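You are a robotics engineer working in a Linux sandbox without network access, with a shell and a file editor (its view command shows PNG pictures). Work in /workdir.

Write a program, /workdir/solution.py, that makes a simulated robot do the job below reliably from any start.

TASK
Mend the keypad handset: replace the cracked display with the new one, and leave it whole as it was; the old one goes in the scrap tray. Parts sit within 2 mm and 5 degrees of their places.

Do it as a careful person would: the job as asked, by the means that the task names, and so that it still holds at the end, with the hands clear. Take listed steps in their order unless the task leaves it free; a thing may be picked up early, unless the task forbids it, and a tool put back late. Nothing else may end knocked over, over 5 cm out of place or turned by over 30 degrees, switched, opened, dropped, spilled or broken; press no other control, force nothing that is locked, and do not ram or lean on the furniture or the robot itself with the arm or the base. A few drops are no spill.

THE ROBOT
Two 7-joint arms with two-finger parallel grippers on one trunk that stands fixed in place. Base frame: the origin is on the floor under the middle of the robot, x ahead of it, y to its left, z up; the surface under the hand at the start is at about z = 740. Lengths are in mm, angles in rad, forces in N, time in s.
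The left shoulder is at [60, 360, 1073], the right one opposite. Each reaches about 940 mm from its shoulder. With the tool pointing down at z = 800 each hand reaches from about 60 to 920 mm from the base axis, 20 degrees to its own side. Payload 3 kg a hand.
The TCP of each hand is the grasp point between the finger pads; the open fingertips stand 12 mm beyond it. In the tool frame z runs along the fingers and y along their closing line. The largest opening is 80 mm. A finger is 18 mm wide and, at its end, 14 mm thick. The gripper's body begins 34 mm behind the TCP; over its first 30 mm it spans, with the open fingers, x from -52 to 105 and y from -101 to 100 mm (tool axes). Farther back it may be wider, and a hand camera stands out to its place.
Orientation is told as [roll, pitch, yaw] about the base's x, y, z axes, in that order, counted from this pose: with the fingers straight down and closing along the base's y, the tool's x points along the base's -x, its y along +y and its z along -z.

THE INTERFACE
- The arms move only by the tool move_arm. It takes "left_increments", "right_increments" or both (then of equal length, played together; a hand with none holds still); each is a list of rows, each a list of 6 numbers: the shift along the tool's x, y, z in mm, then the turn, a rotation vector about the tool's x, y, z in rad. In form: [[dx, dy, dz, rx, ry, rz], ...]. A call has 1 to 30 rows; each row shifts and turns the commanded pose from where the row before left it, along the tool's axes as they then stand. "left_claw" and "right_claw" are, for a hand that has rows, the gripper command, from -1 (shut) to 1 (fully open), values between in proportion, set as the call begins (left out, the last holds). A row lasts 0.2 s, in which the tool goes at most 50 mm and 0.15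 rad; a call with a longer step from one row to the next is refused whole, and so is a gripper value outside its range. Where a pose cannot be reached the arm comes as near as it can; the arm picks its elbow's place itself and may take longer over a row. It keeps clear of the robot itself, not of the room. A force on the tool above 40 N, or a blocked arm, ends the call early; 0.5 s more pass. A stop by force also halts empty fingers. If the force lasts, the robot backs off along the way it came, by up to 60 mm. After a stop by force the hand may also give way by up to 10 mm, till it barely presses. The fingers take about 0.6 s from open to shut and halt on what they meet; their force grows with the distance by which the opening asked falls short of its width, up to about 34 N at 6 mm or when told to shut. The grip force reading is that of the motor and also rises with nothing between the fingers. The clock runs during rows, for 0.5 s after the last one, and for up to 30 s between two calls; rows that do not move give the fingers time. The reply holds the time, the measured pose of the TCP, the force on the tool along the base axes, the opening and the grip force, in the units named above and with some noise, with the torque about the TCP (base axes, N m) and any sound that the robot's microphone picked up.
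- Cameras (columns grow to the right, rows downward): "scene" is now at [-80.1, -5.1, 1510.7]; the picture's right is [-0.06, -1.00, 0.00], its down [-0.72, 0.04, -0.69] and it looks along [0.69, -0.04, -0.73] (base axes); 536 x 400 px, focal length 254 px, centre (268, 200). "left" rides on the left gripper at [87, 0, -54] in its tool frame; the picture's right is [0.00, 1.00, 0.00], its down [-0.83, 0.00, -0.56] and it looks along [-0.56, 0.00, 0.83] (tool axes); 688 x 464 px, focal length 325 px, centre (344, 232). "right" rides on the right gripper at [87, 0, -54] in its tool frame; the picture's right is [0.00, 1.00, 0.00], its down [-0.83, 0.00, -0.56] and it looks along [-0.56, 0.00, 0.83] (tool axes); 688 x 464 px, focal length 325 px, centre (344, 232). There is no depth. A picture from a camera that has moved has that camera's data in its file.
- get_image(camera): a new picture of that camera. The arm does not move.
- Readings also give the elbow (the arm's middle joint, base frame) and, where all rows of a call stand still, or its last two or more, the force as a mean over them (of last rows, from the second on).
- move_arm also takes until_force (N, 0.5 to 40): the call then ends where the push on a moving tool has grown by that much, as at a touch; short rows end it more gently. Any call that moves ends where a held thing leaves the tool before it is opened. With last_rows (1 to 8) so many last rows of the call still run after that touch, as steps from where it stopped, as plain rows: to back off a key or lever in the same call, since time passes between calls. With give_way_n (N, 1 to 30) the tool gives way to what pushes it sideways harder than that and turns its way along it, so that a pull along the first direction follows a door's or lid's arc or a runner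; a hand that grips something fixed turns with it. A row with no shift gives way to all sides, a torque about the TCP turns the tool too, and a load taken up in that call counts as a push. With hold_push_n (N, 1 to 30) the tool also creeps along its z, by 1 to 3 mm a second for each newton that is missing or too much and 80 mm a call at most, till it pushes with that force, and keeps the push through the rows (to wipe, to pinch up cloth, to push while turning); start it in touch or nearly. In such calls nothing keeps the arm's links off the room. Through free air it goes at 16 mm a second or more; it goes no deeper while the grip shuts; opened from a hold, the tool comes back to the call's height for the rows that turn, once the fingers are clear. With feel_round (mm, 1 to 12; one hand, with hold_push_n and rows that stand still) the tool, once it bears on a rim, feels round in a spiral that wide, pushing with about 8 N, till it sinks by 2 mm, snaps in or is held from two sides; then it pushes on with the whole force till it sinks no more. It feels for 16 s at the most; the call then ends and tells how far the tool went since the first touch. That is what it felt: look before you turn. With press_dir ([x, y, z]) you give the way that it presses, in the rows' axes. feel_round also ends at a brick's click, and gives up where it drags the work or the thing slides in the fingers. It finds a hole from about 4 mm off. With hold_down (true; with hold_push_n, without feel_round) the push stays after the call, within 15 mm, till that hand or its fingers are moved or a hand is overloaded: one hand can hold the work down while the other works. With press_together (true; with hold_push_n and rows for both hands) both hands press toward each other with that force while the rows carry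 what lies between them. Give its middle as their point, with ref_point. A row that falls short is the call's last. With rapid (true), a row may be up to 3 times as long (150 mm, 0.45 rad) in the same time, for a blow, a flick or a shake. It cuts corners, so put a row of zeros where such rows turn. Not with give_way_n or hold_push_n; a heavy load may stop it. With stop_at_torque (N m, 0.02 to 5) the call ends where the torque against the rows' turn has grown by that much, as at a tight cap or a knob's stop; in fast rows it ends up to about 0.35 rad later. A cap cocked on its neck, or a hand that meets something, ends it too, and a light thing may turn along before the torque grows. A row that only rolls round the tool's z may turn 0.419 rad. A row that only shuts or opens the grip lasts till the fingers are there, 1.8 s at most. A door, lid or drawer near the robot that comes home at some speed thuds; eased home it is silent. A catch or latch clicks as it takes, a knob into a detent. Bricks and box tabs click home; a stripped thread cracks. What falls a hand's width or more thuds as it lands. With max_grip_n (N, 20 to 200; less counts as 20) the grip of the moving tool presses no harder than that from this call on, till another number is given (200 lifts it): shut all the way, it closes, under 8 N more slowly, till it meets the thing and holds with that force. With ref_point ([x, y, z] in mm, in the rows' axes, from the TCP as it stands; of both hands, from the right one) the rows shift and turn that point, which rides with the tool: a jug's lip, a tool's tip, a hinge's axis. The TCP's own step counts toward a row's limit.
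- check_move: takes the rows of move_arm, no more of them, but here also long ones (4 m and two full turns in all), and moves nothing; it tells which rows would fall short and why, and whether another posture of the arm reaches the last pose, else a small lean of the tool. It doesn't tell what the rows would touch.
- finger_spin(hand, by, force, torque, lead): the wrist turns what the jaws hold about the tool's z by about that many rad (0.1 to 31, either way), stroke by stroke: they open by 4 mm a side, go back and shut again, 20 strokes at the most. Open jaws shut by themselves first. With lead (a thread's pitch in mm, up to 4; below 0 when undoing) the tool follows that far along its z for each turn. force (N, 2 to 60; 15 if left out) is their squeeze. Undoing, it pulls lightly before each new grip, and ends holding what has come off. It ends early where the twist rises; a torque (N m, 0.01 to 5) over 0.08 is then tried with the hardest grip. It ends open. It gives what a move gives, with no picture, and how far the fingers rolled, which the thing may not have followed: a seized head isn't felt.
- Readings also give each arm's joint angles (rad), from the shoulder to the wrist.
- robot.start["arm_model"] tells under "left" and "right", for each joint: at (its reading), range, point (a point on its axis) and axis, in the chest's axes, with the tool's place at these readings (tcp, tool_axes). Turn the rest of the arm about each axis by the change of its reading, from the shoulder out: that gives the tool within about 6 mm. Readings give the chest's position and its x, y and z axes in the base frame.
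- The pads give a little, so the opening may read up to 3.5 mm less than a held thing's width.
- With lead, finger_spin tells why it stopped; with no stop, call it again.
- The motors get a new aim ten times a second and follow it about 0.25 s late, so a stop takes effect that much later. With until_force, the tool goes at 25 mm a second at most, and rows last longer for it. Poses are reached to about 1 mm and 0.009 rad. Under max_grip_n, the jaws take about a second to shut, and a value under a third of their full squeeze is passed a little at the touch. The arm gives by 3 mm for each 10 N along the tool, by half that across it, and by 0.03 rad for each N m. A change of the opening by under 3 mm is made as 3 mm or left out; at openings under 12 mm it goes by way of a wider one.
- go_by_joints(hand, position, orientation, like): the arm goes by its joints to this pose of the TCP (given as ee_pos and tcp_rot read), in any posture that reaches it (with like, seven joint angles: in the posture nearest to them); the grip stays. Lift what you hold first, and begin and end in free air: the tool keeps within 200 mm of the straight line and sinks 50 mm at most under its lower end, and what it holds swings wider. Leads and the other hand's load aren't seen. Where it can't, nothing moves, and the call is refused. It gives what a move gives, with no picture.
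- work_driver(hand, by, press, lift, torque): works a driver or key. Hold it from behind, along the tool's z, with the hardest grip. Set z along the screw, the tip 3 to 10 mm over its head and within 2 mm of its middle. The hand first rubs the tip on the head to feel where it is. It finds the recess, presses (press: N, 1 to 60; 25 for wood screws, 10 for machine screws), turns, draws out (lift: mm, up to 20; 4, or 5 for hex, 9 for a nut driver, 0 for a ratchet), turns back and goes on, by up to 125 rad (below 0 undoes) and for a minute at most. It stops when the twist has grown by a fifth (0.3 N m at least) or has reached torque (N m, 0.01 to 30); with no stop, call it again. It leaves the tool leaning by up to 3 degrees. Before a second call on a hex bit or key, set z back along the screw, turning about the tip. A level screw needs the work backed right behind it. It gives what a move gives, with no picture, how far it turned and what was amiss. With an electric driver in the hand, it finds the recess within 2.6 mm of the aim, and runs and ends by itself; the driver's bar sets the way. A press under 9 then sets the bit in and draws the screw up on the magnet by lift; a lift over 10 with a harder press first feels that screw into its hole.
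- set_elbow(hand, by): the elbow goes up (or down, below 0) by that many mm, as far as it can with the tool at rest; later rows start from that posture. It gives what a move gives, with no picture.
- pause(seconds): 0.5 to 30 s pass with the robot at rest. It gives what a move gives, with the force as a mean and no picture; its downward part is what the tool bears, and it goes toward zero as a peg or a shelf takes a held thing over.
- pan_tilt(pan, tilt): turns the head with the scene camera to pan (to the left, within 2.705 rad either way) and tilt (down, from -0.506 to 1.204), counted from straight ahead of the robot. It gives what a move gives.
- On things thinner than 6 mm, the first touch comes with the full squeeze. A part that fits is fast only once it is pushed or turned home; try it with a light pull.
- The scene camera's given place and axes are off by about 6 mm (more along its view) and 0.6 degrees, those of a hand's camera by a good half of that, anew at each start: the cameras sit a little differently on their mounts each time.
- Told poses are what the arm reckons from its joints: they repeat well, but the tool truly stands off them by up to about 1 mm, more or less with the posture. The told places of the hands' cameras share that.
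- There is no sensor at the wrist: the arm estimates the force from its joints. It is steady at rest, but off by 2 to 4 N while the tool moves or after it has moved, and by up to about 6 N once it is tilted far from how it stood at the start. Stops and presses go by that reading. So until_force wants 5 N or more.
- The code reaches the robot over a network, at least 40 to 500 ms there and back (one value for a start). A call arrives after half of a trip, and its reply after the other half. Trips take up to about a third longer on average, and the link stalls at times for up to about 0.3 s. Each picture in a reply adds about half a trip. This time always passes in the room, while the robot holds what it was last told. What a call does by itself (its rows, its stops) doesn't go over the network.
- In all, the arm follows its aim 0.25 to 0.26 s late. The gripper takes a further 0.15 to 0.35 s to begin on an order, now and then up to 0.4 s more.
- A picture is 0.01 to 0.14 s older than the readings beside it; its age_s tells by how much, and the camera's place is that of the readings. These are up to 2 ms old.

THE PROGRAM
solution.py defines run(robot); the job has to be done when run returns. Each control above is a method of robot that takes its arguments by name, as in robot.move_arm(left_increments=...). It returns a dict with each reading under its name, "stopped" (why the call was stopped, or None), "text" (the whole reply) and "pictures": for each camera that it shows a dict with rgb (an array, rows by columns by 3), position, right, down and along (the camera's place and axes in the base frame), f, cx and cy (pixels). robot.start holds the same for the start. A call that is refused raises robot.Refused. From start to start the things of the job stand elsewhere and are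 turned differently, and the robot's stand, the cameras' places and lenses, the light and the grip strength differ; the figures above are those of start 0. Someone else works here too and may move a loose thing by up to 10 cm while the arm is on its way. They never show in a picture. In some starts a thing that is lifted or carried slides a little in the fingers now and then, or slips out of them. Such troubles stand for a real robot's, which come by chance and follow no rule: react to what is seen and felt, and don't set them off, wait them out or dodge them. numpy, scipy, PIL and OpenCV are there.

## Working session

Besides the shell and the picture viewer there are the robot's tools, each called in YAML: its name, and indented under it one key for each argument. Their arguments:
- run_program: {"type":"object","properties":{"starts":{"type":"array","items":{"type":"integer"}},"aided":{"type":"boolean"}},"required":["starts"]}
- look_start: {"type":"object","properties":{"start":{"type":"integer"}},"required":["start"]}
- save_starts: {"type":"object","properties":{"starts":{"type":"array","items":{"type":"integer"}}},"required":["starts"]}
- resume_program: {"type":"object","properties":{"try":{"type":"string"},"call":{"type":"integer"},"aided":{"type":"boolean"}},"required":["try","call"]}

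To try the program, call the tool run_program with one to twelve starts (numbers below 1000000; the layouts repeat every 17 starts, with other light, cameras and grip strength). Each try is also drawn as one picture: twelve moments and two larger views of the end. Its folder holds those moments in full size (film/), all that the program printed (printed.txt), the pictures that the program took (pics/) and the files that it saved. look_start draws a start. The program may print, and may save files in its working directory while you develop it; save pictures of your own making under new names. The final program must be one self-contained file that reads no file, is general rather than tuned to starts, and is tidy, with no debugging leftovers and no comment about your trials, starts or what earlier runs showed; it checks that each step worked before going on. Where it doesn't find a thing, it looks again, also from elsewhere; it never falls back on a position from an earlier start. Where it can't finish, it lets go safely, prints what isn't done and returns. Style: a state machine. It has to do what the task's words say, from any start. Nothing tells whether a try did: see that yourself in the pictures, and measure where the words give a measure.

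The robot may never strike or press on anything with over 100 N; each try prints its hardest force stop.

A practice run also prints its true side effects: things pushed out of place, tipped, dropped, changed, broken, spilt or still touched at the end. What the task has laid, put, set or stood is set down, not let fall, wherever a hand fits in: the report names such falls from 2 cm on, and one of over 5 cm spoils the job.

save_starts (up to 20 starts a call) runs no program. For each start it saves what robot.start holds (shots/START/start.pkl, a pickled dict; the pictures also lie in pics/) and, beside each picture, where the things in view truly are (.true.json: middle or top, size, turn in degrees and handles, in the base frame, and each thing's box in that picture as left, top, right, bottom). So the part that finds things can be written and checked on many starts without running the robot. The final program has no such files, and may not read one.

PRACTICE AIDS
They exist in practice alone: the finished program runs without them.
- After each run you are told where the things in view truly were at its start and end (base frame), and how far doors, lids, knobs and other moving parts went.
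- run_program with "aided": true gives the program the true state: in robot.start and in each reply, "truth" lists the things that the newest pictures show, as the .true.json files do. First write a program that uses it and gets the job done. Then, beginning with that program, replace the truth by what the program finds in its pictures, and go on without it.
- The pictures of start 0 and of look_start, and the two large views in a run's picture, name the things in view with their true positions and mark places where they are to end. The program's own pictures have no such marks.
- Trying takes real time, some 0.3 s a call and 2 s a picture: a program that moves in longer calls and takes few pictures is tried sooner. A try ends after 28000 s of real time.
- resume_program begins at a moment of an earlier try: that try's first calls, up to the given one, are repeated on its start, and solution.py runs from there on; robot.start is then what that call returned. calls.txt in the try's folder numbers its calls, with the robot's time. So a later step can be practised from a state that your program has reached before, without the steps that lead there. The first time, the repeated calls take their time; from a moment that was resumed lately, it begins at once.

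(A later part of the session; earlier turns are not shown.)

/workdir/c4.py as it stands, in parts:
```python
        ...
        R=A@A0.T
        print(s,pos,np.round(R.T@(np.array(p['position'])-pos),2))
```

View /workdir/pics/m.png

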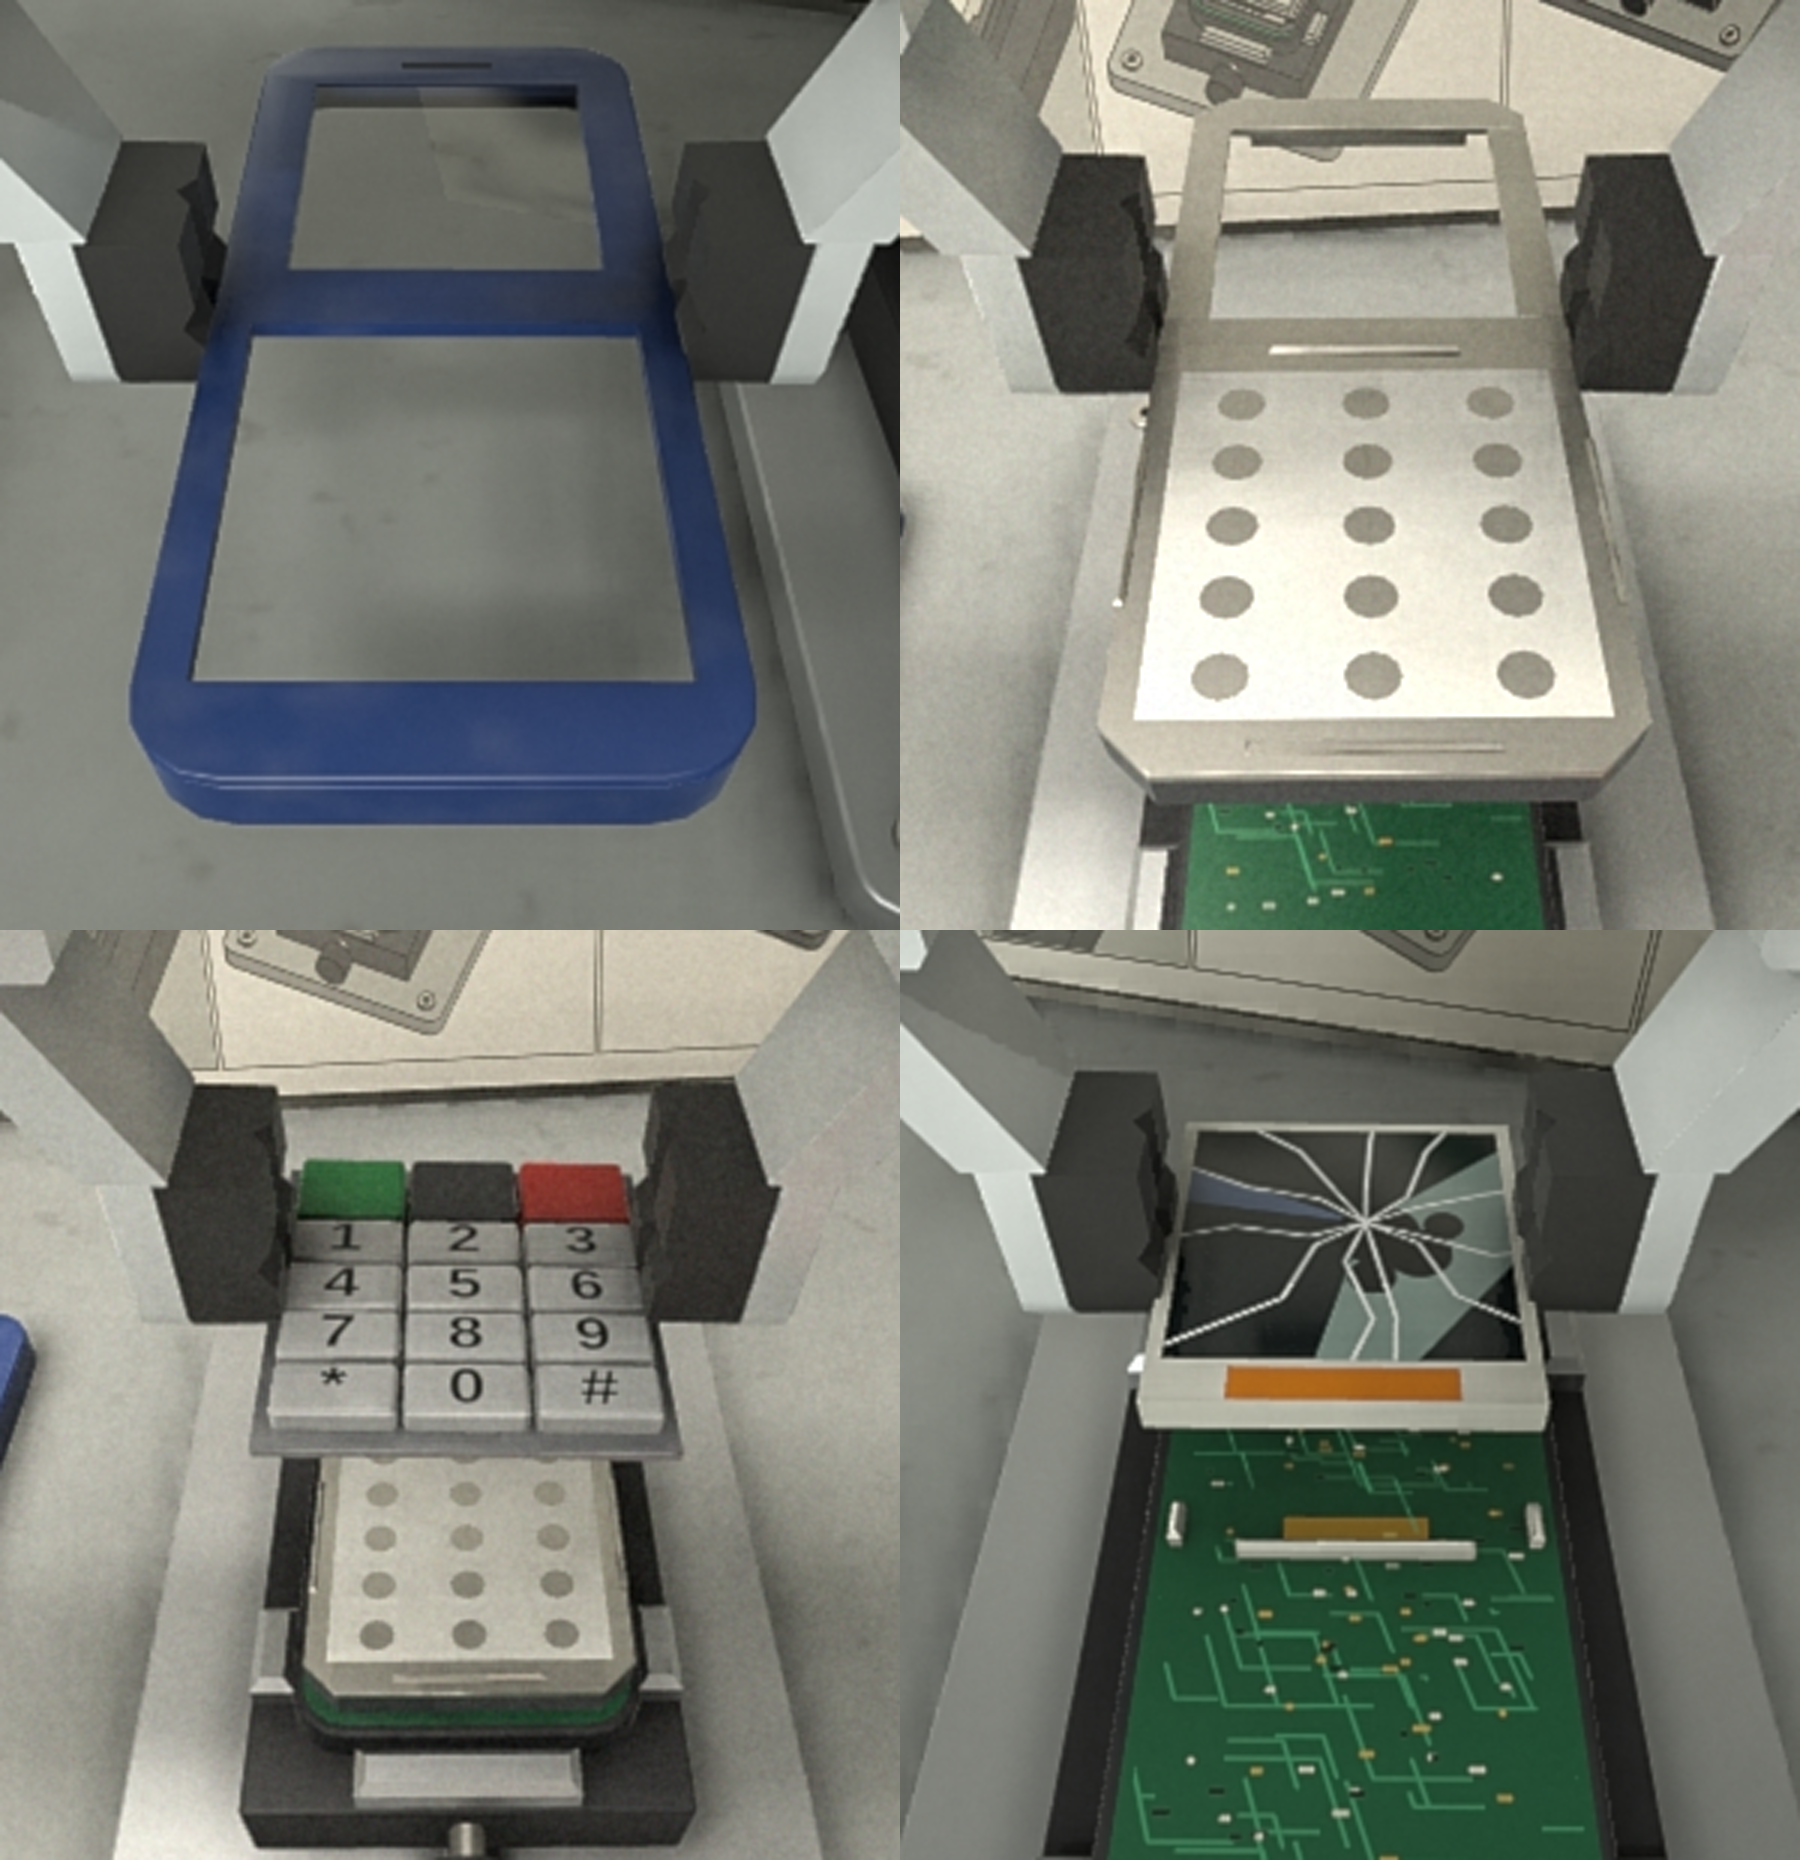

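```bash
mkdir -p /workdir/src && cd /workdir/src && cat > p0_head.py <<'E'
"""Replace the cracked display of a keypad handset that is clamped in a fixture.

The parts are found by fitting edge models to the pictures of the hand cameras.
A state machine takes off cover, keypad and frame, scraps the old display, and
builds the handset up again round the new one.  Lengths are in mm.
"""
import math
from dataclasses import dataclass, field

import cv2
import numpy as np
from scipy.spatial.transform import Rotation

E
cat > p1_geom.py <<'E'
# ------------------------------------------------------------------ geometry

UP = np.array([0.0, 0.0, 1.0])
FINGERS_DOWN = np.diag([-1.0, 1.0, -1.0])


def frame(point=(0, 0, 0), axes=None):
    """A pose as a 4 x 4 matrix."""
    pose = np.eye(4)
    pose[:3, 3] = point
    if axes is not None:
        pose[:3, :3] = axes
    return pose


def turn(vector):
    return Rotation.from_rotvec(vector).as_matrix()


def turn_between(start, end):
    """The rotation vector, in base axes, that takes one pose's axes to another's."""
    return Rotation.from_matrix(end[:3, :3] @ start[:3, :3].T).as_rotvec()


def level(point, yaw=0.0):
    return frame(point, turn(UP * yaw))


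def carry(pose, points):
    return np.asarray(points, float) @ pose[:3, :3].T + pose[:3, 3]


def nudged(pose, shift=(0, 0, 0), spin=(0, 0, 0)):
    """The pose shifted, and turned about its own origin, along the base axes."""
    return frame(pose[:3, 3] + shift, turn(spin) @ pose[:3, :3])


def raised(pose, height):
    return nudged(pose, UP * height)


def yaw_of(pose):
    return math.atan2(-pose[0, 1], pose[1, 1])


def tilt_of(pose):
    return math.acos(min(1.0, abs(pose[2, 2])))


def wrap(angle):
    return (angle + math.pi) % math.tau - math.pi


def norm(vector):
    return float(np.linalg.norm(vector))


def lattice(*axes):
    return np.stack(np.meshgrid(*axes, indexing='ij'), -1).reshape(-1, len(axes)).astype(float)


E
cat > p2_models.py <<'E'
# --------------------------------------------------------------- edge models
# A thing's own axes: x toward the handset's display end, y to its left, z up,
# with the origin in the middle of its underside.

LIGHT, DARK, BLUE, GREEN, RED, ORANGE = range(6)
CHANNELS = np.array([[1 / 3, 1 / 3, 1 / 3], [-1 / 3, -1 / 3, -1 / 3], [-0.5, -0.5, 1.0],
                     [-0.8, 1.0, -0.2], [1.0, -1.0, 0.0], [0.6, 0.4, -1.0]], np.float32)
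STEP, EITHER, LINE = range(3)


def edge(start, end, z, channel, kind=STEP, wall=0.0, pitch=2.5):
    """Samples of an edge; a STEP has more of the channel on its left.

    Where the wall under the edge faces the camera, the edge shows at its foot.
    """
    start, end = np.array(start, float), np.array(end, float)
    length = norm(end - start)
    count = max(1, round(length / pitch))
    dx, dy = (end - start) / length
    return [(*(start + (end - start) * (i + 0.5) / count), z, dy, -dx, 0, wall, channel, kind)
            for i in range(count)]


def outline(x0, x1, y0, y1, z, channel, kind=STEP, wall=0.0, corner=1.0, hole=False, pitch=2.5):
    """The four sides of a rectangle, short of its corners."""
    sides = [((x0 + corner, y0), (x1 - corner, y0)), ((x1, y0 + corner), (x1, y1 - corner)),
             ((x1 - corner, y1), (x0 + corner, y1)), ((x0, y1 - corner), (x0, y0 + corner))]
    return [sample for side in sides
            for sample in edge(*(side[::-1] if hole else side), z, channel, kind, wall, pitch)]


def disc(x, y, radius, z, channel, count):
    angles = np.arange(count) * math.tau / count
    return [(x + radius * c, y + radius * s, z, c, s, 0, 0, channel, STEP)
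            for c, s in zip(np.cos(angles), np.sin(angles))]


class Model:
    """A thing's size, its edges, and one mark (place and channel) to look for first."""

    def __init__(self, size, samples, mark=(0, 0, 0), mark_channel=DARK, mark_radius=2.0, grain=1.0):
        table = np.array(samples, np.float32)
        self.size = np.array(size, float)
        self.points, self.normals, self.walls = table[:, :3], table[:, 3:6], table[:, 6]
        self.channels, self.kinds = table[:, 7].astype(int), table[:, 8].astype(int)
        self.mark, self.mark_channel, self.mark_radius = np.array(mark, float), mark_channel, mark_radius
        self.grain = grain
        self.corners = lattice((-0.5, 0.5), (-0.5, 0.5), (0, 1)) * self.size


COVER = Model(
    (112, 48, 8),
    outline(-56, 56, -24, 24, 7.7, BLUE, wall=7.7, corner=9)
    + outline(-47.3, -4.7, -19.3, 19.3, 8, BLUE, wall=1.5, corner=2, hole=True)
    + outline(5, 45, -16.8, 16.8, 8, BLUE, wall=1.0, corner=2, hole=True)
    + edge((50.5, -5), (50.5, 5), 8, DARK, LINE, pitch=1.5),
    mark=(0, 0, 8), mark_channel=BLUE, mark_radius=4.5)

KEYPAD = Model(
    (46, 42, 4),
    outline(9.8, 20.8, 6.6, 18.8, 3.8, GREEN, pitch=1.5)
    + outline(9.8, 20.8, -18.8, -6.6, 3.8, RED, pitch=1.5)
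    + edge((9.5, -5), (9.5, 5), 3.8, LIGHT, pitch=1.2)
    + edge((-20, -18.8), (9, -18.8), 3.8, LIGHT, EITHER, wall=2.8)
    + edge((9, 18.8), (-20, 18.8), 3.8, LIGHT, EITHER, wall=2.8)
    + edge((-20.8, 18), (-20.8, -18), 3.8, LIGHT, EITHER, wall=2.8)
    + [s for y in (-6.33, 6.33) for s in edge((-20, y), (9, y), 3.7, DARK, LINE, pitch=2)]
    + [s for x in (-13.4, -5.8, 1.8) for s in edge((x, -18), (x, 18), 3.7, DARK, LINE)],
    mark=(15.3, -12.7, 4), mark_channel=RED, mark_radius=5.0)

FRAME = Model(
    (104, 44, 5),
    outline(-47, -5, -19, 19, 5, LIGHT)
    + [s for x in (-9.8, -18, -26, -34.5, -42.8) for y in (-12.6, 0, 12.6) for s in disc(x, y, 2.3, 5, DARK, 6)]
    + outline(-52, 52, -22, 22, 5, LIGHT, EITHER, wall=5, corner=5, pitch=3.5)
    + outline(4, 44, -17, 17, 5, LIGHT, EITHER, wall=1.0, corner=2, hole=True),
    mark=(-26, 0, 5), mark_channel=DARK, mark_radius=2.3)

DISPLAY = Model(
    (46, 38, 4),
    outline(-16.6, 22.0, -17.3, 17.3, 4, DARK, pitch=2)
    + outline(-22.0, -17.7, -11, 11, 4, ORANGE, corner=0.6, pitch=1.0)
    + outline(-23, 23, -19, 19, 4, LIGHT, wall=4),
    mark=(-19.8, 0, 4), mark_channel=ORANGE, mark_radius=2.2)

FIXTURE = Model(
    (160, 102, 22),
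    outline(-63, 63, -30.5, 30.5, 22, DARK, wall=13, corner=2, pitch=3)
    + [s for x in (-71, 71) for y in (-43, 43) for s in disc(x, y, 1.7, 9.5, DARK, 12)]
    + outline(-80, 80, -51, 51, 8.5, LIGHT, EITHER, wall=8.5, corner=8, pitch=6),
    mark=(-71, 43, 9.5), mark_channel=DARK, mark_radius=1.7)

TRAY = Model(
    (100, 130, 26), outline(-50, 50, -65, 65, 26, ORANGE, wall=26, corner=10, pitch=4),
    mark=(0, 0, 4), mark_channel=ORANGE, mark_radius=45, grain=3.0)

BOARD = Model(
    (100, 90, 4), outline(-50, 50, -45, 45, 4, RED, wall=4, corner=10, pitch=4),
    mark=(0, 0, 4), mark_channel=RED, mark_radius=45, grain=3.0)


E
cat > p3_vision.py <<'E'
# -------------------------------------------------------------------- vision

@dataclass
class Fit:
    pose: np.ndarray
    match: float    # share of the edges in sight that were found in their places
    sight: float    # share of all edges that are in sight

    @property
    def good(self):
        return self.match > 0.55 and self.sight > 0.45


def told_camera(picture):
    axes = np.array([picture['right'], picture['down'], picture['along']], float).T
    return frame(picture['position'], Rotation.from_matrix(axes).as_matrix())


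class View:
    """A picture with its camera's pose, split into colour channels."""

    def __init__(self, picture, camera):
        rgb = np.asarray(picture['rgb'], np.float32) / 255
        pixels = rgb[::4, ::4].reshape(-1, 3)
        mean = pixels.mean(1)
        grey = pixels[(np.ptp(pixels, axis=1) < 0.35 * mean) & (mean > 0.15) & (mean < 0.9)]
        if len(grey):
            rgb = rgb / np.median(grey / grey.mean(1, keepdims=True), axis=0).astype(np.float32)
        self.planes = np.ascontiguousarray((rgb @ CHANNELS.T).transpose(2, 0, 1))
        self.height, self.width = rgb.shape[:2]
        self.focal = float(picture['f'])
        self.middle = np.array([picture['cx'] - 0.5, picture['cy'] - 0.5], np.float32)
        self.camera = camera
        self.hidden = np.zeros(rgb.shape[:2], np.uint8)
        self.blurs = {}

    def blurred(self, sigma):
        sigma = max(0.5, round(sigma * 2) / 2)
        if sigma not in self.blurs:
            self.blurs[sigma] = np.array([cv2.GaussianBlur(p, (0, 0), sigma) for p in self.planes])
        return self.blurs[sigma]

    def pixel(self, local):
        return local[..., :2] / np.maximum(local[..., 2:], 1) * self.focal + self.middle

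    def project(self, points):
        return self.pixel(carry(np.linalg.inv(self.camera), points))

    def onto(self, pixels, z):
        """Where the rays through these pixels meet the level plane at height z."""
        flat = (np.asarray(pixels, float) - self.middle) / self.focal
        rays = np.concatenate([flat, np.ones_like(flat[..., :1])], -1) @ self.camera[:3, :3].T
        return self.camera[:3, 3] + rays * (z - self.camera[2, 3]) / np.minimum(rays[..., 2:], -1e-3)

    def scale_at(self, point):
        """Pixels to the millimetre."""
        return self.focal / max(30.0, (point - self.camera[:3, 3]) @ self.camera[:3, 2])

    def hide(self, points):
        """Leave out what lies behind the convex body with these corners."""
        hull = cv2.convexHull(np.clip(self.project(points), -4000, 4000).astype(np.int32))
        cv2.fillConvexPoly(self.hidden, hull, 1)

    def index(self, pixels):
        """Flat indices of the pixels, and whether they are in sight."""
        x, y = (pixels[..., 0] + 0.5).astype(np.int32), (pixels[..., 1] + 0.5).astype(np.int32)
        inside = (x > 2) & (x < self.width - 3) & (y > 2) & (y < self.height - 3)
        flat = np.where(inside, y * self.width + x, 0)
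        return flat, inside & (self.hidden.ravel()[flat] == 0)

    def sample(self, channels, pixels):
        """Smooth values at an array of pixels; each row has its own channel."""
        rows = np.clip(pixels[..., 1], 0, self.height - 1) + np.reshape(channels, (-1, 1)) * self.height
        return cv2.remap(self.blurred(0.5).reshape(-1, self.width), pixels[..., 0].astype(np.float32),
                         rows.astype(np.float32), cv2.INTER_CUBIC, borderMode=cv2.BORDER_REPLICATE)

    def scores(self, model, poses, reach):
        """For each pose, how well the two sides of the model's edges differ as they should."""
        use = np.flatnonzero(model.kinds != LINE)
        points, normals, walls = model.points[use], model.normals[use], model.walls[use]
        planes = self.blurred(0.45 * reach * self.scale_at(poses[0, :3, 3])).ravel()
        offsets = model.channels[use] * self.height * self.width
        either = model.kinds[use] == EITHER
        result = []
        for first in range(0, len(poses), 2000):
            local = (np.linalg.inv(self.camera) @ poses[first:first + 2000]).astype(np.float32)
            axes = local[:, :3, :3].transpose(0, 2, 1)
            at, out = points @ axes + local[:, None, :3, 3], normals @ axes
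            at -= ((np.einsum('ijk,ijk->ij', at, out) < 0) * walls)[..., None] * axes[:, None, 2]
            inner, inner_seen = self.index(self.pixel(at - reach * out))
            outer, outer_seen = self.index(self.pixel(at + reach * out))
            step = planes[inner + offsets] - planes[outer + offsets]
            step = np.where(either, 0.6 * np.abs(step), step)
            result.append((step / (np.abs(step) + 0.08) * (inner_seen & outer_seen)).mean(1))
        return np.concatenate(result)

    def measure(self, model, pose, reach):
        """Look across each edge sample: its point, normal in the picture, offset and weight."""
        points, normals = carry(pose, model.points), model.normals @ pose[:3, :3].T
        facing = np.einsum('ij,ij->i', self.camera[:3, 3] - points, normals) > 0
        points = points - np.outer(facing * model.walls, pose[:3, 2])
        pixels = self.project(points)
        along = self.project(points + 0.1 * np.cross(pose[:3, 2], normals)) - pixels
        along /= np.linalg.norm(along, axis=1, keepdims=True) + 1e-9
        across = along[:, ::-1] * [1, -1]
        across *= np.sign(np.einsum('ij,ij->i', across, self.project(points + 0.1 * normals) - pixels))[:, None]
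        steps = np.arange(-reach - 2.5, reach + 2.6, 0.5)
        line = pixels[:, None] + steps[:, None] * across[:, None]
        profile = sum(self.sample(model.channels, line + a * along[:, None]) for a in (-0.8, 0, 0.8)) / 3
        slope = profile[:, 2:-6] - profile[:, 6:-2]
        ridge = profile[:, 4:-4] - np.maximum(profile[:, :-8], profile[:, 8:]) / 2 \
            - (profile[:, :-8] + profile[:, 8:]) / 4
        kinds = model.kinds[:, None]
        response = np.where(kinds == STEP, slope, np.where(kinds == EITHER, np.abs(slope), ridge))
        before, here, after, steps = response[:, :-2], response[:, 1:-1], response[:, 2:], steps[5:-5]
        peaks = np.where((here >= before) & (here > after), np.maximum(here, 0), 0)
        best = np.argmax(np.sqrt(peaks) * np.exp(-0.5 * (steps / reach) ** 2), axis=1)
        before, here, after, peak = (v[np.arange(len(best)), best] for v in (before, here, after, peaks))
        offset = steps[best] + 0.25 * np.clip((before - after) / np.minimum(before + after - 2 * here, -1e-6), -1, 1)
        seen = self.index(pixels)[1]
        return points, across, offset, np.clip((peak - 0.015) / 0.05, 0, 1) * seen, seen

    def refine(self, model, pose, prior, spread, reaches=(4, 3, 2, 2, 1.5)):
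        """Least squares on the edges, held to a prior pose within its spread (3 shifts, 3 turns)."""
        stiffness = np.diag(1 / np.square(spread))
        for reach in reaches:
            points, across, offset, weight, seen = self.measure(model, pose, reach)
            local = carry(np.linalg.inv(self.camera), points)
            slope = np.column_stack([across, -np.einsum('ij,ij->i', across, local[:, :2]) / local[:, 2]])
            slope = (slope * self.focal / local[:, 2:]) @ self.camera[:3, :3].T
            rows = np.hstack([slope, np.cross(points - pose[:3, 3], slope)])
            pull = np.concatenate([prior[:3, 3] - pose[:3, 3], turn_between(pose, prior)])
            change = np.zeros(6)
            for width in (0.7 * reach, 0.4 * reach, 0.3 * reach):
                trust = 4 * weight / (1 + ((offset - rows @ change) / width) ** 2) ** 2
                change = np.linalg.solve(rows.T * trust @ rows + stiffness, rows.T * trust @ offset + stiffness @ pull)
            pose = nudged(pose, change[:3], change[3:])
        found = (np.abs(offset - rows @ change) < 0.9) * np.minimum(1, 2 * weight)
        return Fit(pose, found.sum() / max(1, seen.sum()), seen.mean())

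    def track(self, model, guess, spread):
        """Fit the model near a guess: a narrowing random search, then least squares."""
        random = np.random.default_rng(0)
        spread = np.array(spread, float)
        centre, scatter = np.zeros((1, 6)), spread
        for reach, count in ((2.2, 2000), (1.6, 1000), (1.1, 700), (0.8, 500)):
            trials = centre[random.integers(len(centre), size=count)] + random.normal(size=(count, 6)) * scatter
            trials[:len(centre)] = centre
            poses = np.tile(guess, (count, 1, 1))
            poses[:, :3, :3] = turn(trials[:, 3:]) @ guess[:3, :3]
            poses[:, :3, 3] += trials[:, :3]
            score = self.scores(model, poses, reach * model.grain) - 0.002 * np.square(trials / spread).sum(1)
            order = np.argsort(-score)
            centre = trials[order[:12]]
            scatter = np.minimum(0.55 * scatter, np.array([1, 1, 1, 0.05, 0.05, 0.04]) * reach * 0.6)
        return self.refine(model, poses[order[0]], guess, spread)

    def marks(self, model, centre, radius):
        """Places near the centre that look like the model's mark."""
        z = centre[2] + model.mark[2]
        sigma = 0.55 * model.mark_radius * self.scale_at(centre)
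        plane = self.planes[model.mark_channel]
        blobs = cv2.GaussianBlur(plane, (0, 0), sigma) - cv2.GaussianBlur(plane, (0, 0), 2 * sigma)
        strength = np.where(self.hidden, 0, blobs)
        pixels = np.argwhere(strength > 0.006)[:, ::-1]
        places = self.onto(pixels, z)
        near = np.linalg.norm(places[:, :2] - centre[:2], axis=1) < radius + norm(model.mark[:2])
        pixels, places = pixels[near], places[near]
        order = np.argsort(-strength[pixels[:, 1], pixels[:, 0]])
        first = np.unique(np.round(places[order, :2] / (3 * model.grain)), axis=0, return_index=True)[1]
        return places[order[np.sort(first)[:400]]]

    def search(self, model, centre, radius, spread):
        """Fits of the model in any heading within the radius of the centre, best first."""
        places = self.marks(model, np.asarray(centre, float), radius)
        if not len(places):
            return []
        headings = turn(np.outer(np.arange(60) * math.tau / 60, UP))
        poses = np.tile(np.eye(4), (len(places), 60, 1, 1))
        poses[..., :3, :3] = headings
        poses[..., :3, 3] = places[:, None] - headings @ model.mark
        poses = poses.reshape(-1, 4, 4)
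        score = self.scores(model, poses, 2.2 * model.grain)
        ends = poses[:, :2, 3] + poses[:, :2, 0] * 30
        fits = []
        for _ in range(6):
            best = np.argmax(score)
            fits.append(self.track(model, poses[best], spread))
            score[np.linalg.norm(poses[:, :2, 3] - poses[best, :2, 3], axis=1)
                  + np.linalg.norm(ends - ends[best], axis=1) < 12 * model.grain] = -1
        return sorted((f for f in fits if f.good), key=lambda f: -f.match * f.sight ** 0.5)


E
cd /workdir && cat > dv.py <<'E'
import pickle,glob,json,time,sys
src=''.join(open(f).read() for f in sorted(glob.glob('/workdir/src/p[0-3]*.py')))
exec(src)
def loadpic(f):
    r=pickle.load(open(f,'rb'))
    if 'pictures' in r: return list(r['pictures'].values())[0], r.get('truth',[])
    return r,[]
def tpose(t,h):
    c=t['centre']; return level([c[0],c[1],c[2]-h/2],math.radians(t['yaw']+90))
def draw(pic,view,items,sc=3,crop=None,flip=True):
    im=cv2.resize(np.asarray(pic['rgb'])[...,::-1].copy(),None,fx=sc,fy=sc,interpolation=cv2.INTER_CUBIC)
    hm=cv2.resize(view.hidden,None,fx=sc,fy=sc,interpolation=cv2.INTER_NEAREST)
    cs,_=cv2.findContours(hm,cv2.RETR_LIST,cv2.CHAIN_APPROX_SIMPLE); cv2.drawContours(im,cs,-1,(255,0,255),1)
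    allp=[]
    for m,T in items:
        P,ac,off,w,seen=view.measure(m,T,2)
        px=view.project(P); allp.append(px)
        for p,a,o,ww,s in zip(px,ac,off,w,seen):
            q=tuple(int(v) for v in np.clip((p+.5)*sc,-9999,9999))
            cv2.circle(im,q,1 if sc<3 else 2,(0,255,0) if ww>.3 and abs(o)<.9 else (0,0,255) if s else (255,0,0),-1)
    if crop=='auto' and allp:
        a=np.vstack(allp); lo=np.maximum(a.min(0)-15,0)*sc; hi=(a.max(0)+15)*sc
        im=im[int(lo[1]):int(hi[1]),int(lo[0]):int(hi[0])]
    return im[::-1,::-1].copy() if flip else im
def sheet(ims,cols,out='/workdir/pics/m.png',maxw=1900):
    h=max(i.shape[0] for i in ims); w=max(i.shape[1] for i in ims); rows=(len(ims)+cols-1)//cols
    W=np.zeros((h*rows,w*cols,3),np.uint8)
    for k,i in enumerate(ims): W[k//cols*h:k//cols*h+i.shape[0],k%cols*w:k%cols*w+i.shape[1]]=i
    s=min(1,maxw/max(W.shape[:2]))
    cv2.imwrite(out,cv2.resize(W,None,fx=s,fy=s,interpolation=cv2.INTER_AREA))
def ps(T): 
    return '[%7.2f %7.2f %7.2f | %6.2f %6.2f %7.2f]'%(*T[:3,3],*np.degrees(Rotation.from_matrix(T[:3,:3]).as_euler('xyz')))
E
cat > t1.py <<'E'
from dv import *
m0=np.load('m0.npy'); M=frame(m0[:3],turn(m0[3:]))
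ims=[]
F=level([664,-85,740])
for f,parts in [('runs/002_start0/ph0.pkl',[(COVER,0,29),(KEYPAD,-26,34)]),('runs/005_start0/atop_r.pkl',[(KEYPAD,-26,34)]),('runs/005_start0/btop_r.pkl',[(FRAME,0,29)]),('runs/005_start0/ctop_r.pkl',[(DISPLAY,24,29)]),('runs/005_start0/bside_r.pkl',[(FRAME,0,29)]),('runs/005_start0/cside_r.pkl',[(DISPLAY,24,29)])]:
    p,_=loadpic(f); v=View(p,told_camera(p)@M)
    t=time.time(); fx=v.track(FIXTURE,F,[2,2,2,.01,.01,.02]); print(f,'fix',ps(fx.pose),round(fx.match,2),round(fx.sight,2),round(time.time()-t,2))
    it=[(FIXTURE,fx.pose)]
    for m,u,z in parts:
        r=v.track(m,F@frame([u,0,z]),[2,2,2,.03,.03,.03]); print('    ',ps(r.pose),round(r.match,2),round(r.sight,2)); it.append((m,r.pose))
    ims.append(draw(p,v,it,2,'auto'))
sheet(ims,3)
E
python t1.py
```

```text
runs/002_start0/ph0.pkl fix [ 663.15  -84.95  740.81 |   0.40  -0.20    0.14] 0.72 1.0 0.12
     [ 663.85  -85.17  769.40 |   0.42   0.13    0.09] 0.72 1.0
     [ 637.87  -85.24  774.55 |   0.15  -0.07    0.04] 0.95 1.0
runs/005_start0/atop_r.pkl fix [ 664.17  -85.37  740.46 |   0.42   0.01   -0.01] 0.77 0.73 0.11
     [ 638.15  -85.38  774.29 |   0.48  -1.32   -0.03] 0.91 1.0
runs/005_start0/btop_r.pkl fix [ 664.41  -85.59  740.21 |   0.37  -0.00   -0.03] 0.77 0.73 0.11
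     [ 663.94  -86.13  769.29 |   0.45  -0.06    0.04] 0.75 0.96
runs/005_start0/ctop_r.pkl fix [ 664.94  -85.14  740.12 |   0.43  -0.11   -0.05] 0.73 0.73 0.11
     [ 687.93  -85.60  769.44 |   0.32  -0.03   -0.15] 0.84 1.0
runs/005_start0/bside_r.pkl fix [ 664.39  -85.85  739.92 |  -0.71   0.49    0.22] 0.44 1.0 0.1
     [ 664.19  -85.93  769.81 |  -0.07   0.19    0.24] 0.69 1.0
runs/005_start0/cside_r.pkl fix [ 664.90  -85.47  739.61 |  -0.23   0.56    0.25] 0.47 1.0 0.1
     [ 687.75  -85.24  769.01 |  -0.16   0.17   -0.06] 0.83 1.0
```

View /workdir/pics/m.png

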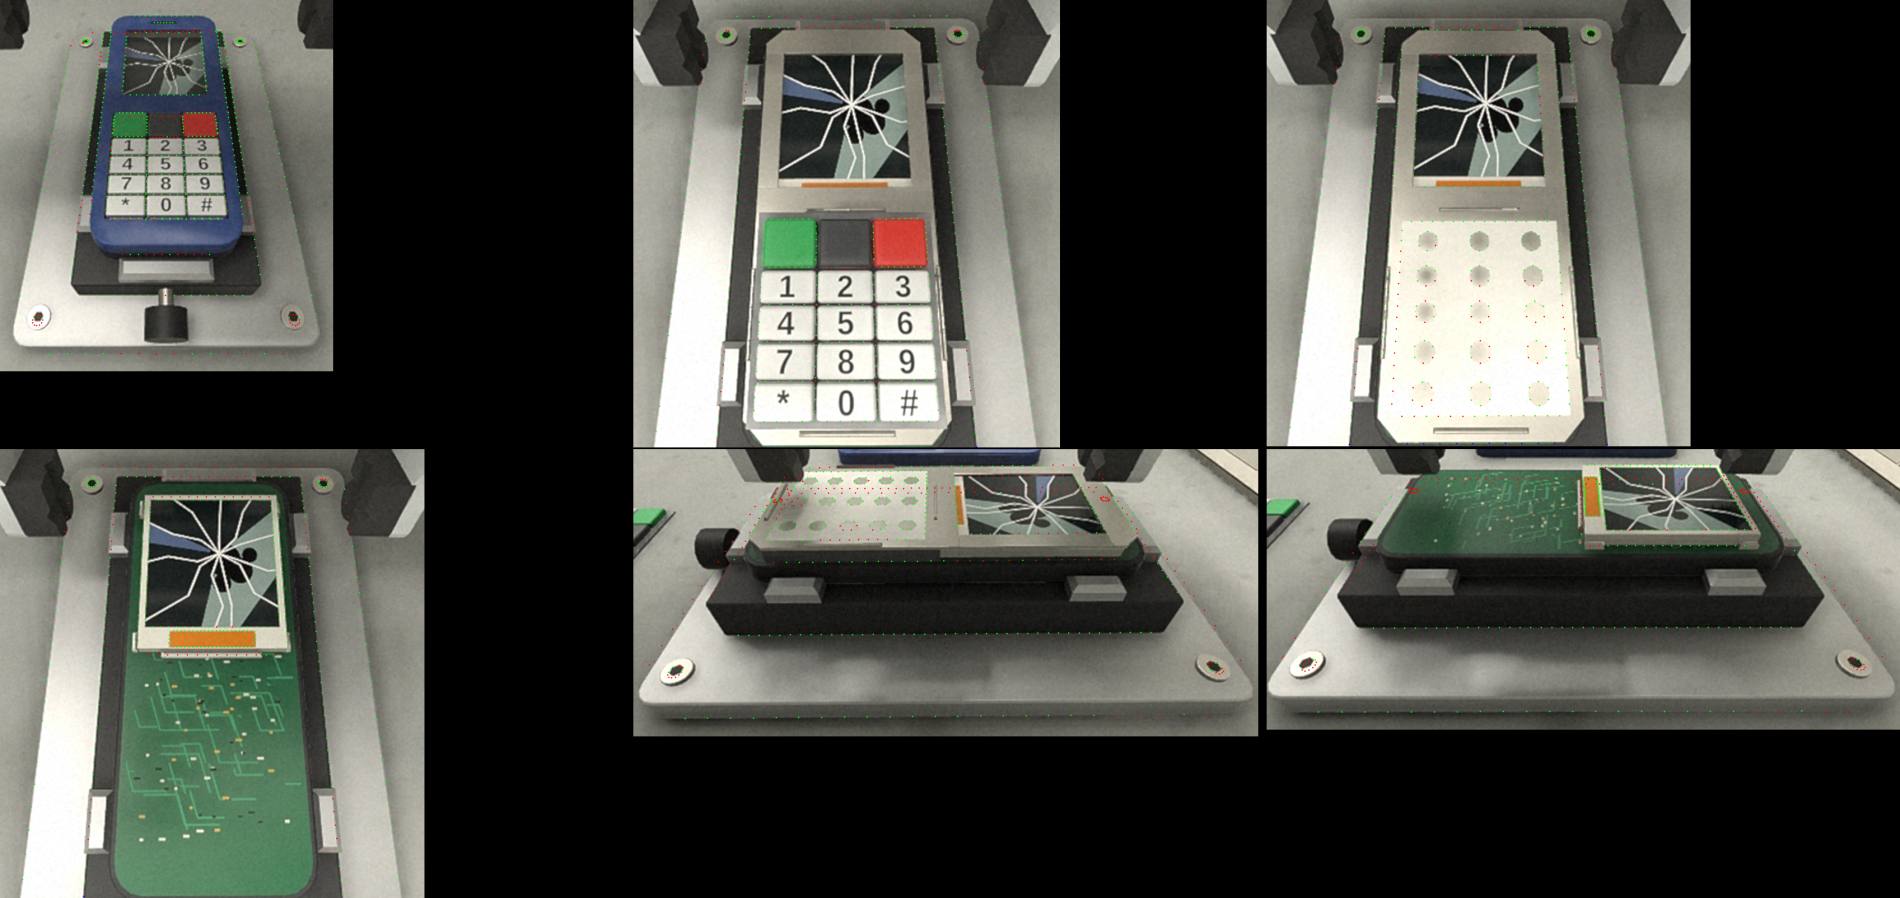

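```bash
cd /workdir && cat > ba.py <<'E'
from dv import *
import dv
th=dict(cu=56,cv=24,cz=7.7,cw=7.7,ok0=-47.3,ok1=-4.7,okv=19.3,okw=1.5,w0=5,w1=45,wv=16.8,ww=1.0,slit=50.5,
 k0=9.8,k1=20.8,kin=6.6,kout=18.8,kz=3.8,kb=9.5,ks=18.8,ke=-20.8,kw=2.8,kcol=6.33,r1=-13.4,r2=-5.8,r3=1.8,kl=3.7,
 s0=-47,s1=-5,sv=19,d0=-9.8,d1=-18,d2=-26,d3=-34.5,d4=-42.8,dv=12.6,dr=2.3,fu=52,fv=22,fw=5,fw0=4,fw1=44,fwv=17,fww=1,fz=5,
 g0=-16.6,g1=22,gv=17.3,o0=-22,o1=-17.7,ov=11,du=23,dvv=19,dw=4,dz=4,oz=4,
 bu=63,bv=30.5,bz=22,bw=13,su=70.5,svv=43,sr=1.7,sz=9.5,pu=79,pv=51,pz=8.5,pw=8.5,gu=54,gvv=22.3,gz=29)
tight=dict(cu=.03,cv=.03,fu=.05,fv=.05,du=.03,dvv=.03,dz=.02,fz=.02,gz=.02,kz=.1,cz=.1)
def build(t):
    g=type('o',(),t)
    C=Model((112,48,8),outline(-g.cu,g.cu,-g.cv,g.cv,g.cz,BLUE,wall=g.cw,corner=9.1)+outline(g.ok0,g.ok1,-g.okv,g.okv,8,BLUE,wall=g.okw,corner=2,hole=True)+outline(g.w0,g.w1,-g.wv,g.wv,8,BLUE,wall=g.ww,corner=2,hole=True)+edge((g.slit,-5),(g.slit,5),8,DARK,LINE,pitch=1.5))
    K=Model((46,42,4),outline(g.k0,g.k1,g.kin,g.kout,g.kz,GREEN,pitch=1.5)+outline(g.k0,g.k1,-g.kout,-g.kin,g.kz,RED,pitch=1.5)+edge((g.kb,-5),(g.kb,5),g.kz,LIGHT,pitch=1.2)
      +edge((-20,-g.ks),(9,-g.ks),g.kz,LIGHT,EITHER,wall=g.kw)+edge((9,g.ks),(-20,g.ks),g.kz,LIGHT,EITHER,wall=g.kw)+edge((g.ke,18),(g.ke,-18),g.kz,LIGHT,EITHER,wall=g.kw)
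      +[s for y in(-g.kcol,g.kcol) for s in edge((-20,y),(9.2,y),g.kl,DARK,LINE,pitch=2)]+[s for x in(g.r1,g.r2,g.r3) for s in edge((x,-18),(x,18),g.kl,DARK,LINE)])
    F=Model((104,44,5),outline(g.s0,g.s1,-g.sv,g.sv,g.fz,LIGHT)+[s for x in(g.d0,g.d1,g.d2,g.d3,g.d4) for y in(-g.dv,0,g.dv) for s in disc(x,y,g.dr,g.fz,DARK,6)]
      +outline(-g.fu,g.fu,-g.fv,g.fv,5,LIGHT,EITHER,wall=g.fw,corner=5,pitch=3.5)+outline(g.fw0,g.fw1,-g.fwv,g.fwv,5,LIGHT,EITHER,wall=g.fww,corner=2,hole=True))
    D=Model((46,38,4),outline(g.g0,g.g1,-g.gv,g.gv,g.dz,DARK,pitch=2)+outline(g.o0,g.o1,-g.ov,g.ov,g.oz,ORANGE,corner=.6,pitch=1.0)+outline(-g.du,g.du,-g.dvv,g.dvv,4,LIGHT,wall=g.dw))
    X=Model((160,102,22),outline(-g.bu,g.bu,-g.bv,g.bv,g.bz,DARK,wall=g.bw,corner=2,pitch=3)+[s for x in(-g.su,g.su) for y in(-g.svv,g.svv) for s in disc(x,y,g.sr,g.sz,DARK,12)]+outline(-g.pu,g.pu,-g.pv,g.pv,g.pz,LIGHT,EITHER,wall=g.pw,corner=8,pitch=6))
    P=Model((110,46,1),outline(-g.gu,g.gu,-g.gvv,g.gvv,g.gz,GREEN,corner=9,pitch=3))
    return dict(C=C,K=K,F=F,D=D,X=X,P=P)
SEAT=dict(C=frame([0,0,29]),K=frame([-26,0,34]),F=frame([0,0,29]),D=frame([24,0,29]),X=frame(),P=frame())
m0=np.load('m0.npy'); M=frame(m0[:3],turn(m0[3:]))
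ob=[]  # (file, view, keys, pose)
def fingers(v,cam,w):
    tool=cam@np.linalg.inv(frame([87,0,-54],Rotation.from_matrix(np.array([[0,1,0],[-.83,0,-.56],[-.56,0,.83]]).T).as_matrix()))
    for s in(-1,1):
        v.hide(carry(tool,[(x,s*(w/2+y),z) for x in(-11,11) for y,z in((-2,13),(18,13),(-2,-14),(25,-34),(75,-34))]))
def add(f,keys,F0,Mx=np.eye(4),w=80,held=None):
    p,tr=loadpic(f); v=View(p,told_camera(p)@Mx); fingers(v,v.camera,w)
    ms=build(th)
    k=keys[0]
    r=v.track(ms[k],F0@SEAT[k],[4,4,3,.02,.02,.02])
    if r.match<.45: print('skip',f,r.match); return
    ob.append([f,v,keys,r.pose@np.linalg.inv(SEAT[k])])
F=level([664,-85,740])
for i in range(5): add(f'runs/002_start0/ph{i}.pkl','CKX',F,M)
for s in('top','side'):
    add(f'runs/005_start0/a{s}_r.pkl','KX',F,M); add(f'runs/005_start0/b{s}_r.pkl','FX',F,M); add(f'runs/005_start0/c{s}_r.pkl','DXP',F,M); add(f'runs/005_start0/d{s}_r.pkl','PX',F,M)
add('runs/005_start0/f0_r.pkl','FX',F,M,58); add('runs/005_start0/k0_r.pkl','KX',F,M,54)
lay={1:(614,-35),2:(714,-35),3:(664,15),4:(664,-85),5:(714,15),7:(714,65),8:(664,-135),9:(714,-35)}
for s,xy in lay.items():
    for n,keys,w in((1,'CKX',62),(2,'CKX',48),(7,'KX',58),(13,'DXP',52),(14,'DXP',37)):
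        add(f'runs/007_start{s}/v{n:02d}.pkl',keys,level([*xy,740]),w=w)
    for n,k,name,h,w in((4,'C','front cover',8,48),(6,'C','front cover',8,58),(15,'D','cracked display',4,37)):
        f=f'runs/007_start{s}/v{n:02d}.pkl'; t=[t for t in loadpic(f)[1] if t['name']==name and 'centre' in t]
        if t: add(f,k,tpose(t[0],h)@np.linalg.inv(SEAT[k]),w=w)
for f,k,P in(('f2','F',None),('f1','F',None),('k2','K',None),('k1','K',None)):
    p,_=loadpic(f'runs/005_start0/{f}_r.pkl'); c=np.array(p['position'])+[87,0,-54]
    add(f'runs/005_start0/{f}_r.pkl',k,level(c-[0,0,14])@np.linalg.inv(SEAT[k]),M,44 if k=='F' else 38)
print(len(ob))
names=list(th); th0=dict(th)
def pts(m,T,facing): return carry(T,m.points)-np.outer(facing*m.walls,T[:3,2])
for it in range(10):
    ms=build(th); dm=[build({**th,n:th[n]+1e-2}) for n in names]
    n=len(names); H=np.zeros((n+6*len(ob),)*2); b=np.zeros(len(H)); tot=[]
    for i,(f,v,keys,T) in enumerate(ob):
        for k in keys:
            m=ms[k]; Tk=T@SEAT[k]
            P,ac,off,w,seen=v.measure(m,Tk,[4,4,3,3,2,2,2,2,2,2][it])
            if k=='C' and len(keys)>1: w=w*~((np.abs(m.points[:,1])<20)&(m.points[:,0]<0)&(m.points[:,0]>-50))
            if k in 'XP':
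                top={'C':37,'K':34,'F':34,'D':29,'P':29}[keys[0]]
                if k=='X':
                    hull=cv2.convexHull(v.project(carry(T,lattice((-57,57),(-25,25),(22,top)))).astype(np.float32))
                else:
                    hull=cv2.convexHull(v.project(carry(T,lattice((0,49),(-21,21),(29,33)))).astype(np.float32))
                w=w*np.array([cv2.pointPolygonTest(hull,tuple(map(float,q)),False)<0 for q in v.project(P)])
            facing=np.einsum('ij,ij->i',v.camera[:3,3]-carry(Tk,m.points),m.normals@Tk[:3,:3].T)>0
            local=carry(np.linalg.inv(v.camera),P)
            sl=np.column_stack([ac,-np.einsum('ij,ij->i',ac,local[:,:2])/local[:,2]]); sl=(sl*v.focal/local[:,2:])@v.camera[:3,:3].T
            J=np.zeros((len(P),n+6))
            for j in range(n):
                if len(dm[j][k].points)==len(m.points): J[:,j]=((pts(dm[j][k],Tk,facing)-P)*sl).sum(1)/1e-2
            J[:,n:]=np.hstack([sl,np.cross(P-T[:3,3],sl)])
            ww=w/(1+(off/[2,2,1.5,1.2,1,.8,.7,.6,.6,.6][it])**2)**2
            ix=np.r_[np.arange(n),n+6*i+np.arange(6)]
            H[np.ix_(ix,ix)]+=J.T*ww@J; b[ix]+=J.T*ww@off; tot+=list(np.abs(off[w>.5]))
    for j,nm in enumerate(names):
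        s=tight.get(nm,1.0); H[j,j]+=1/s**2; b[j]+=(th0[nm]-th[nm])/s**2
    H+=np.eye(len(H))*1e-4
    d=np.linalg.solve(H,b); sd=np.sqrt(np.diag(np.linalg.inv(H)))
    for j,nm in enumerate(names): th[nm]+=d[j]
    for i,o in enumerate(ob): o[3]=nudged(o[3],d[n+6*i:n+6*i+3],d[n+6*i+3:n+6*i+6])
    print(it,np.median(tot).round(3),np.mean(np.array(tot)<.9).round(3))
print('  '.join('%s=%.2f(%.2f)'%(nm,th[nm],sd[j]) for j,nm in enumerate(names)))
for f,v,keys,T in ob[:15]: print(f,ps(T))
pickle.dump((th,[(f,keys,T,v.camera) for f,v,keys,T in ob]),open('ba.pkl','wb'))
E
time python ba.py
```

```text
skip runs/007_start4/v04.pkl 0.420851181964485
skip runs/007_start7/v13.pkl 0.4306133270263672
skip runs/007_start7/v14.pkl 0.16842165508785764
skip runs/007_start7/v04.pkl 0.44286018820369943
skip runs/007_start7/v15.pkl 0.3268543243408203
78
0 0.414 0.709
1 0.203 0.907
2 0.185 0.933
3 0.185 0.933
4 0.177 0.946
5 0.173 0.946
6 0.171 0.945
7 0.166 0.946
8 0.161 0.945
9 0.163 0.945
cu=55.97(0.03)  cv=23.98(0.02)  cz=7.51(0.04)  cw=7.31(0.10)  ok0=-47.72(0.05)  ok1=-4.30(0.15)  okv=19.73(0.04)  okw=1.42(0.13)  w0=4.86(0.05)  w1=44.70(0.11)  wv=16.91(0.02)  ww=0.10(0.07)  slit=50.01(0.08)  k0=9.36(0.05)  k1=20.68(0.05)  kin=6.74(0.02)  kout=18.77(0.03)  kz=3.93(0.04)  kb=8.83(0.05)  ks=18.76(0.02)  ke=-20.86(0.06)  kw=2.02(0.09)  kcol=6.36(0.01)  r1=-13.67(0.04)  r2=-6.09(0.04)  r3=1.51(0.04)  kl=3.97(0.04)  s0=-47.23(0.07)  s1=-4.99(0.08)  sv=19.11(0.05)  d0=-10.04(0.08)  d1=-18.33(0.08)  d2=-26.57(0.08)  d3=-34.86(0.08)  d4=-43.12(0.08)  dv=12.54(0.03)  dr=2.35(0.02)  fu=52.02(0.04)  fv=22.05(0.03)  fw=5.25(0.12)  fw0=3.93(0.09)  fw1=43.93(0.17)  fwv=16.99(0.05)  fww=0.24(0.12)  fz=5.00(0.02)  g0=-17.29(0.05)  g1=21.32(0.06)  gv=17.40(0.02)  o0=-22.74(0.07)  o1=-18.70(0.07)  ov=10.86(0.04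)  du=23.01(0.03)  dvv=19.06(0.02)  dw=4.37(0.08)  dz=4.00(0.02)  oz=4.17(0.08)  bu=63.87(0.04)  bv=30.77(0.03)  bz=21.29(0.07)  bw=12.65(0.11)  su=70.97(0.05)  svv=42.97(0.04)  sr=1.52(0.01)  sz=9.62(0.04)  pu=79.00(0.06)  pv=51.24(0.05)  pz=8.22(0.07)  pw=8.84(0.16)  gu=54.28(0.05)  gvv=22.34(0.02)  gz=29.01(0.02)
runs/002_start0/ph0.pkl [ 664.15  -84.97  740.35 |   0.38  -0.01    0.11]
runs/002_start0/ph1.pkl [ 664.04  -85.42  740.31 |   0.38   0.00   -0.03]
runs/002_start0/ph2.pkl [ 663.97  -85.31  740.13 |  -0.03   0.68    0.18]
runs/002_start0/ph3.pkl [ 664.22  -85.17  739.90 |   0.06   0.61    0.44]
runs/002_start0/ph4.pkl [ 664.17  -85.21  740.12 |   0.26  -0.00    0.28]
runs/005_start0/atop_r.pkl [ 664.33  -85.34  740.12 |   0.19  -0.00   -0.09]
runs/005_start0/btop_r.pkl [ 664.14  -85.61  739.96 |   0.95  -0.07    0.03]
runs/005_start0/ctop_r.pkl [ 664.93  -85.13  739.98 |   0.70  -0.12   -0.10]
runs/005_start0/dtop_r.pkl [ 664.43  -85.18  740.52 |   0.43  -0.15   -0.01]
runs/005_start0/aside_r.pkl [ 664.59  -85.32  740.00 |   0.15   0.85    0.41]
runs/005_start0/bside_r.pkl [ 664.13  -85.14  740.26 |   0.05   0.28    0.07]
runs/005_start0/cside_r.pkl [ 664.30  -85.13  740.12 |   0.06   0.53    0.20]
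runs/005_start0/dside_r.pkl [ 664.35  -85.32  740.48 |   0.18   0.36    0.07]
runs/005_start0/f0_r.pkl [ 664.13  -85.59  739.96 |   0.81  -0.17    0.22]
runs/005_start0/k0_r.pkl [ 664.30  -85.28  739.87 |   0.14   0.04    0.03]
real	0m21.056s
user	0m23.325s
sys	0m3.003s
```

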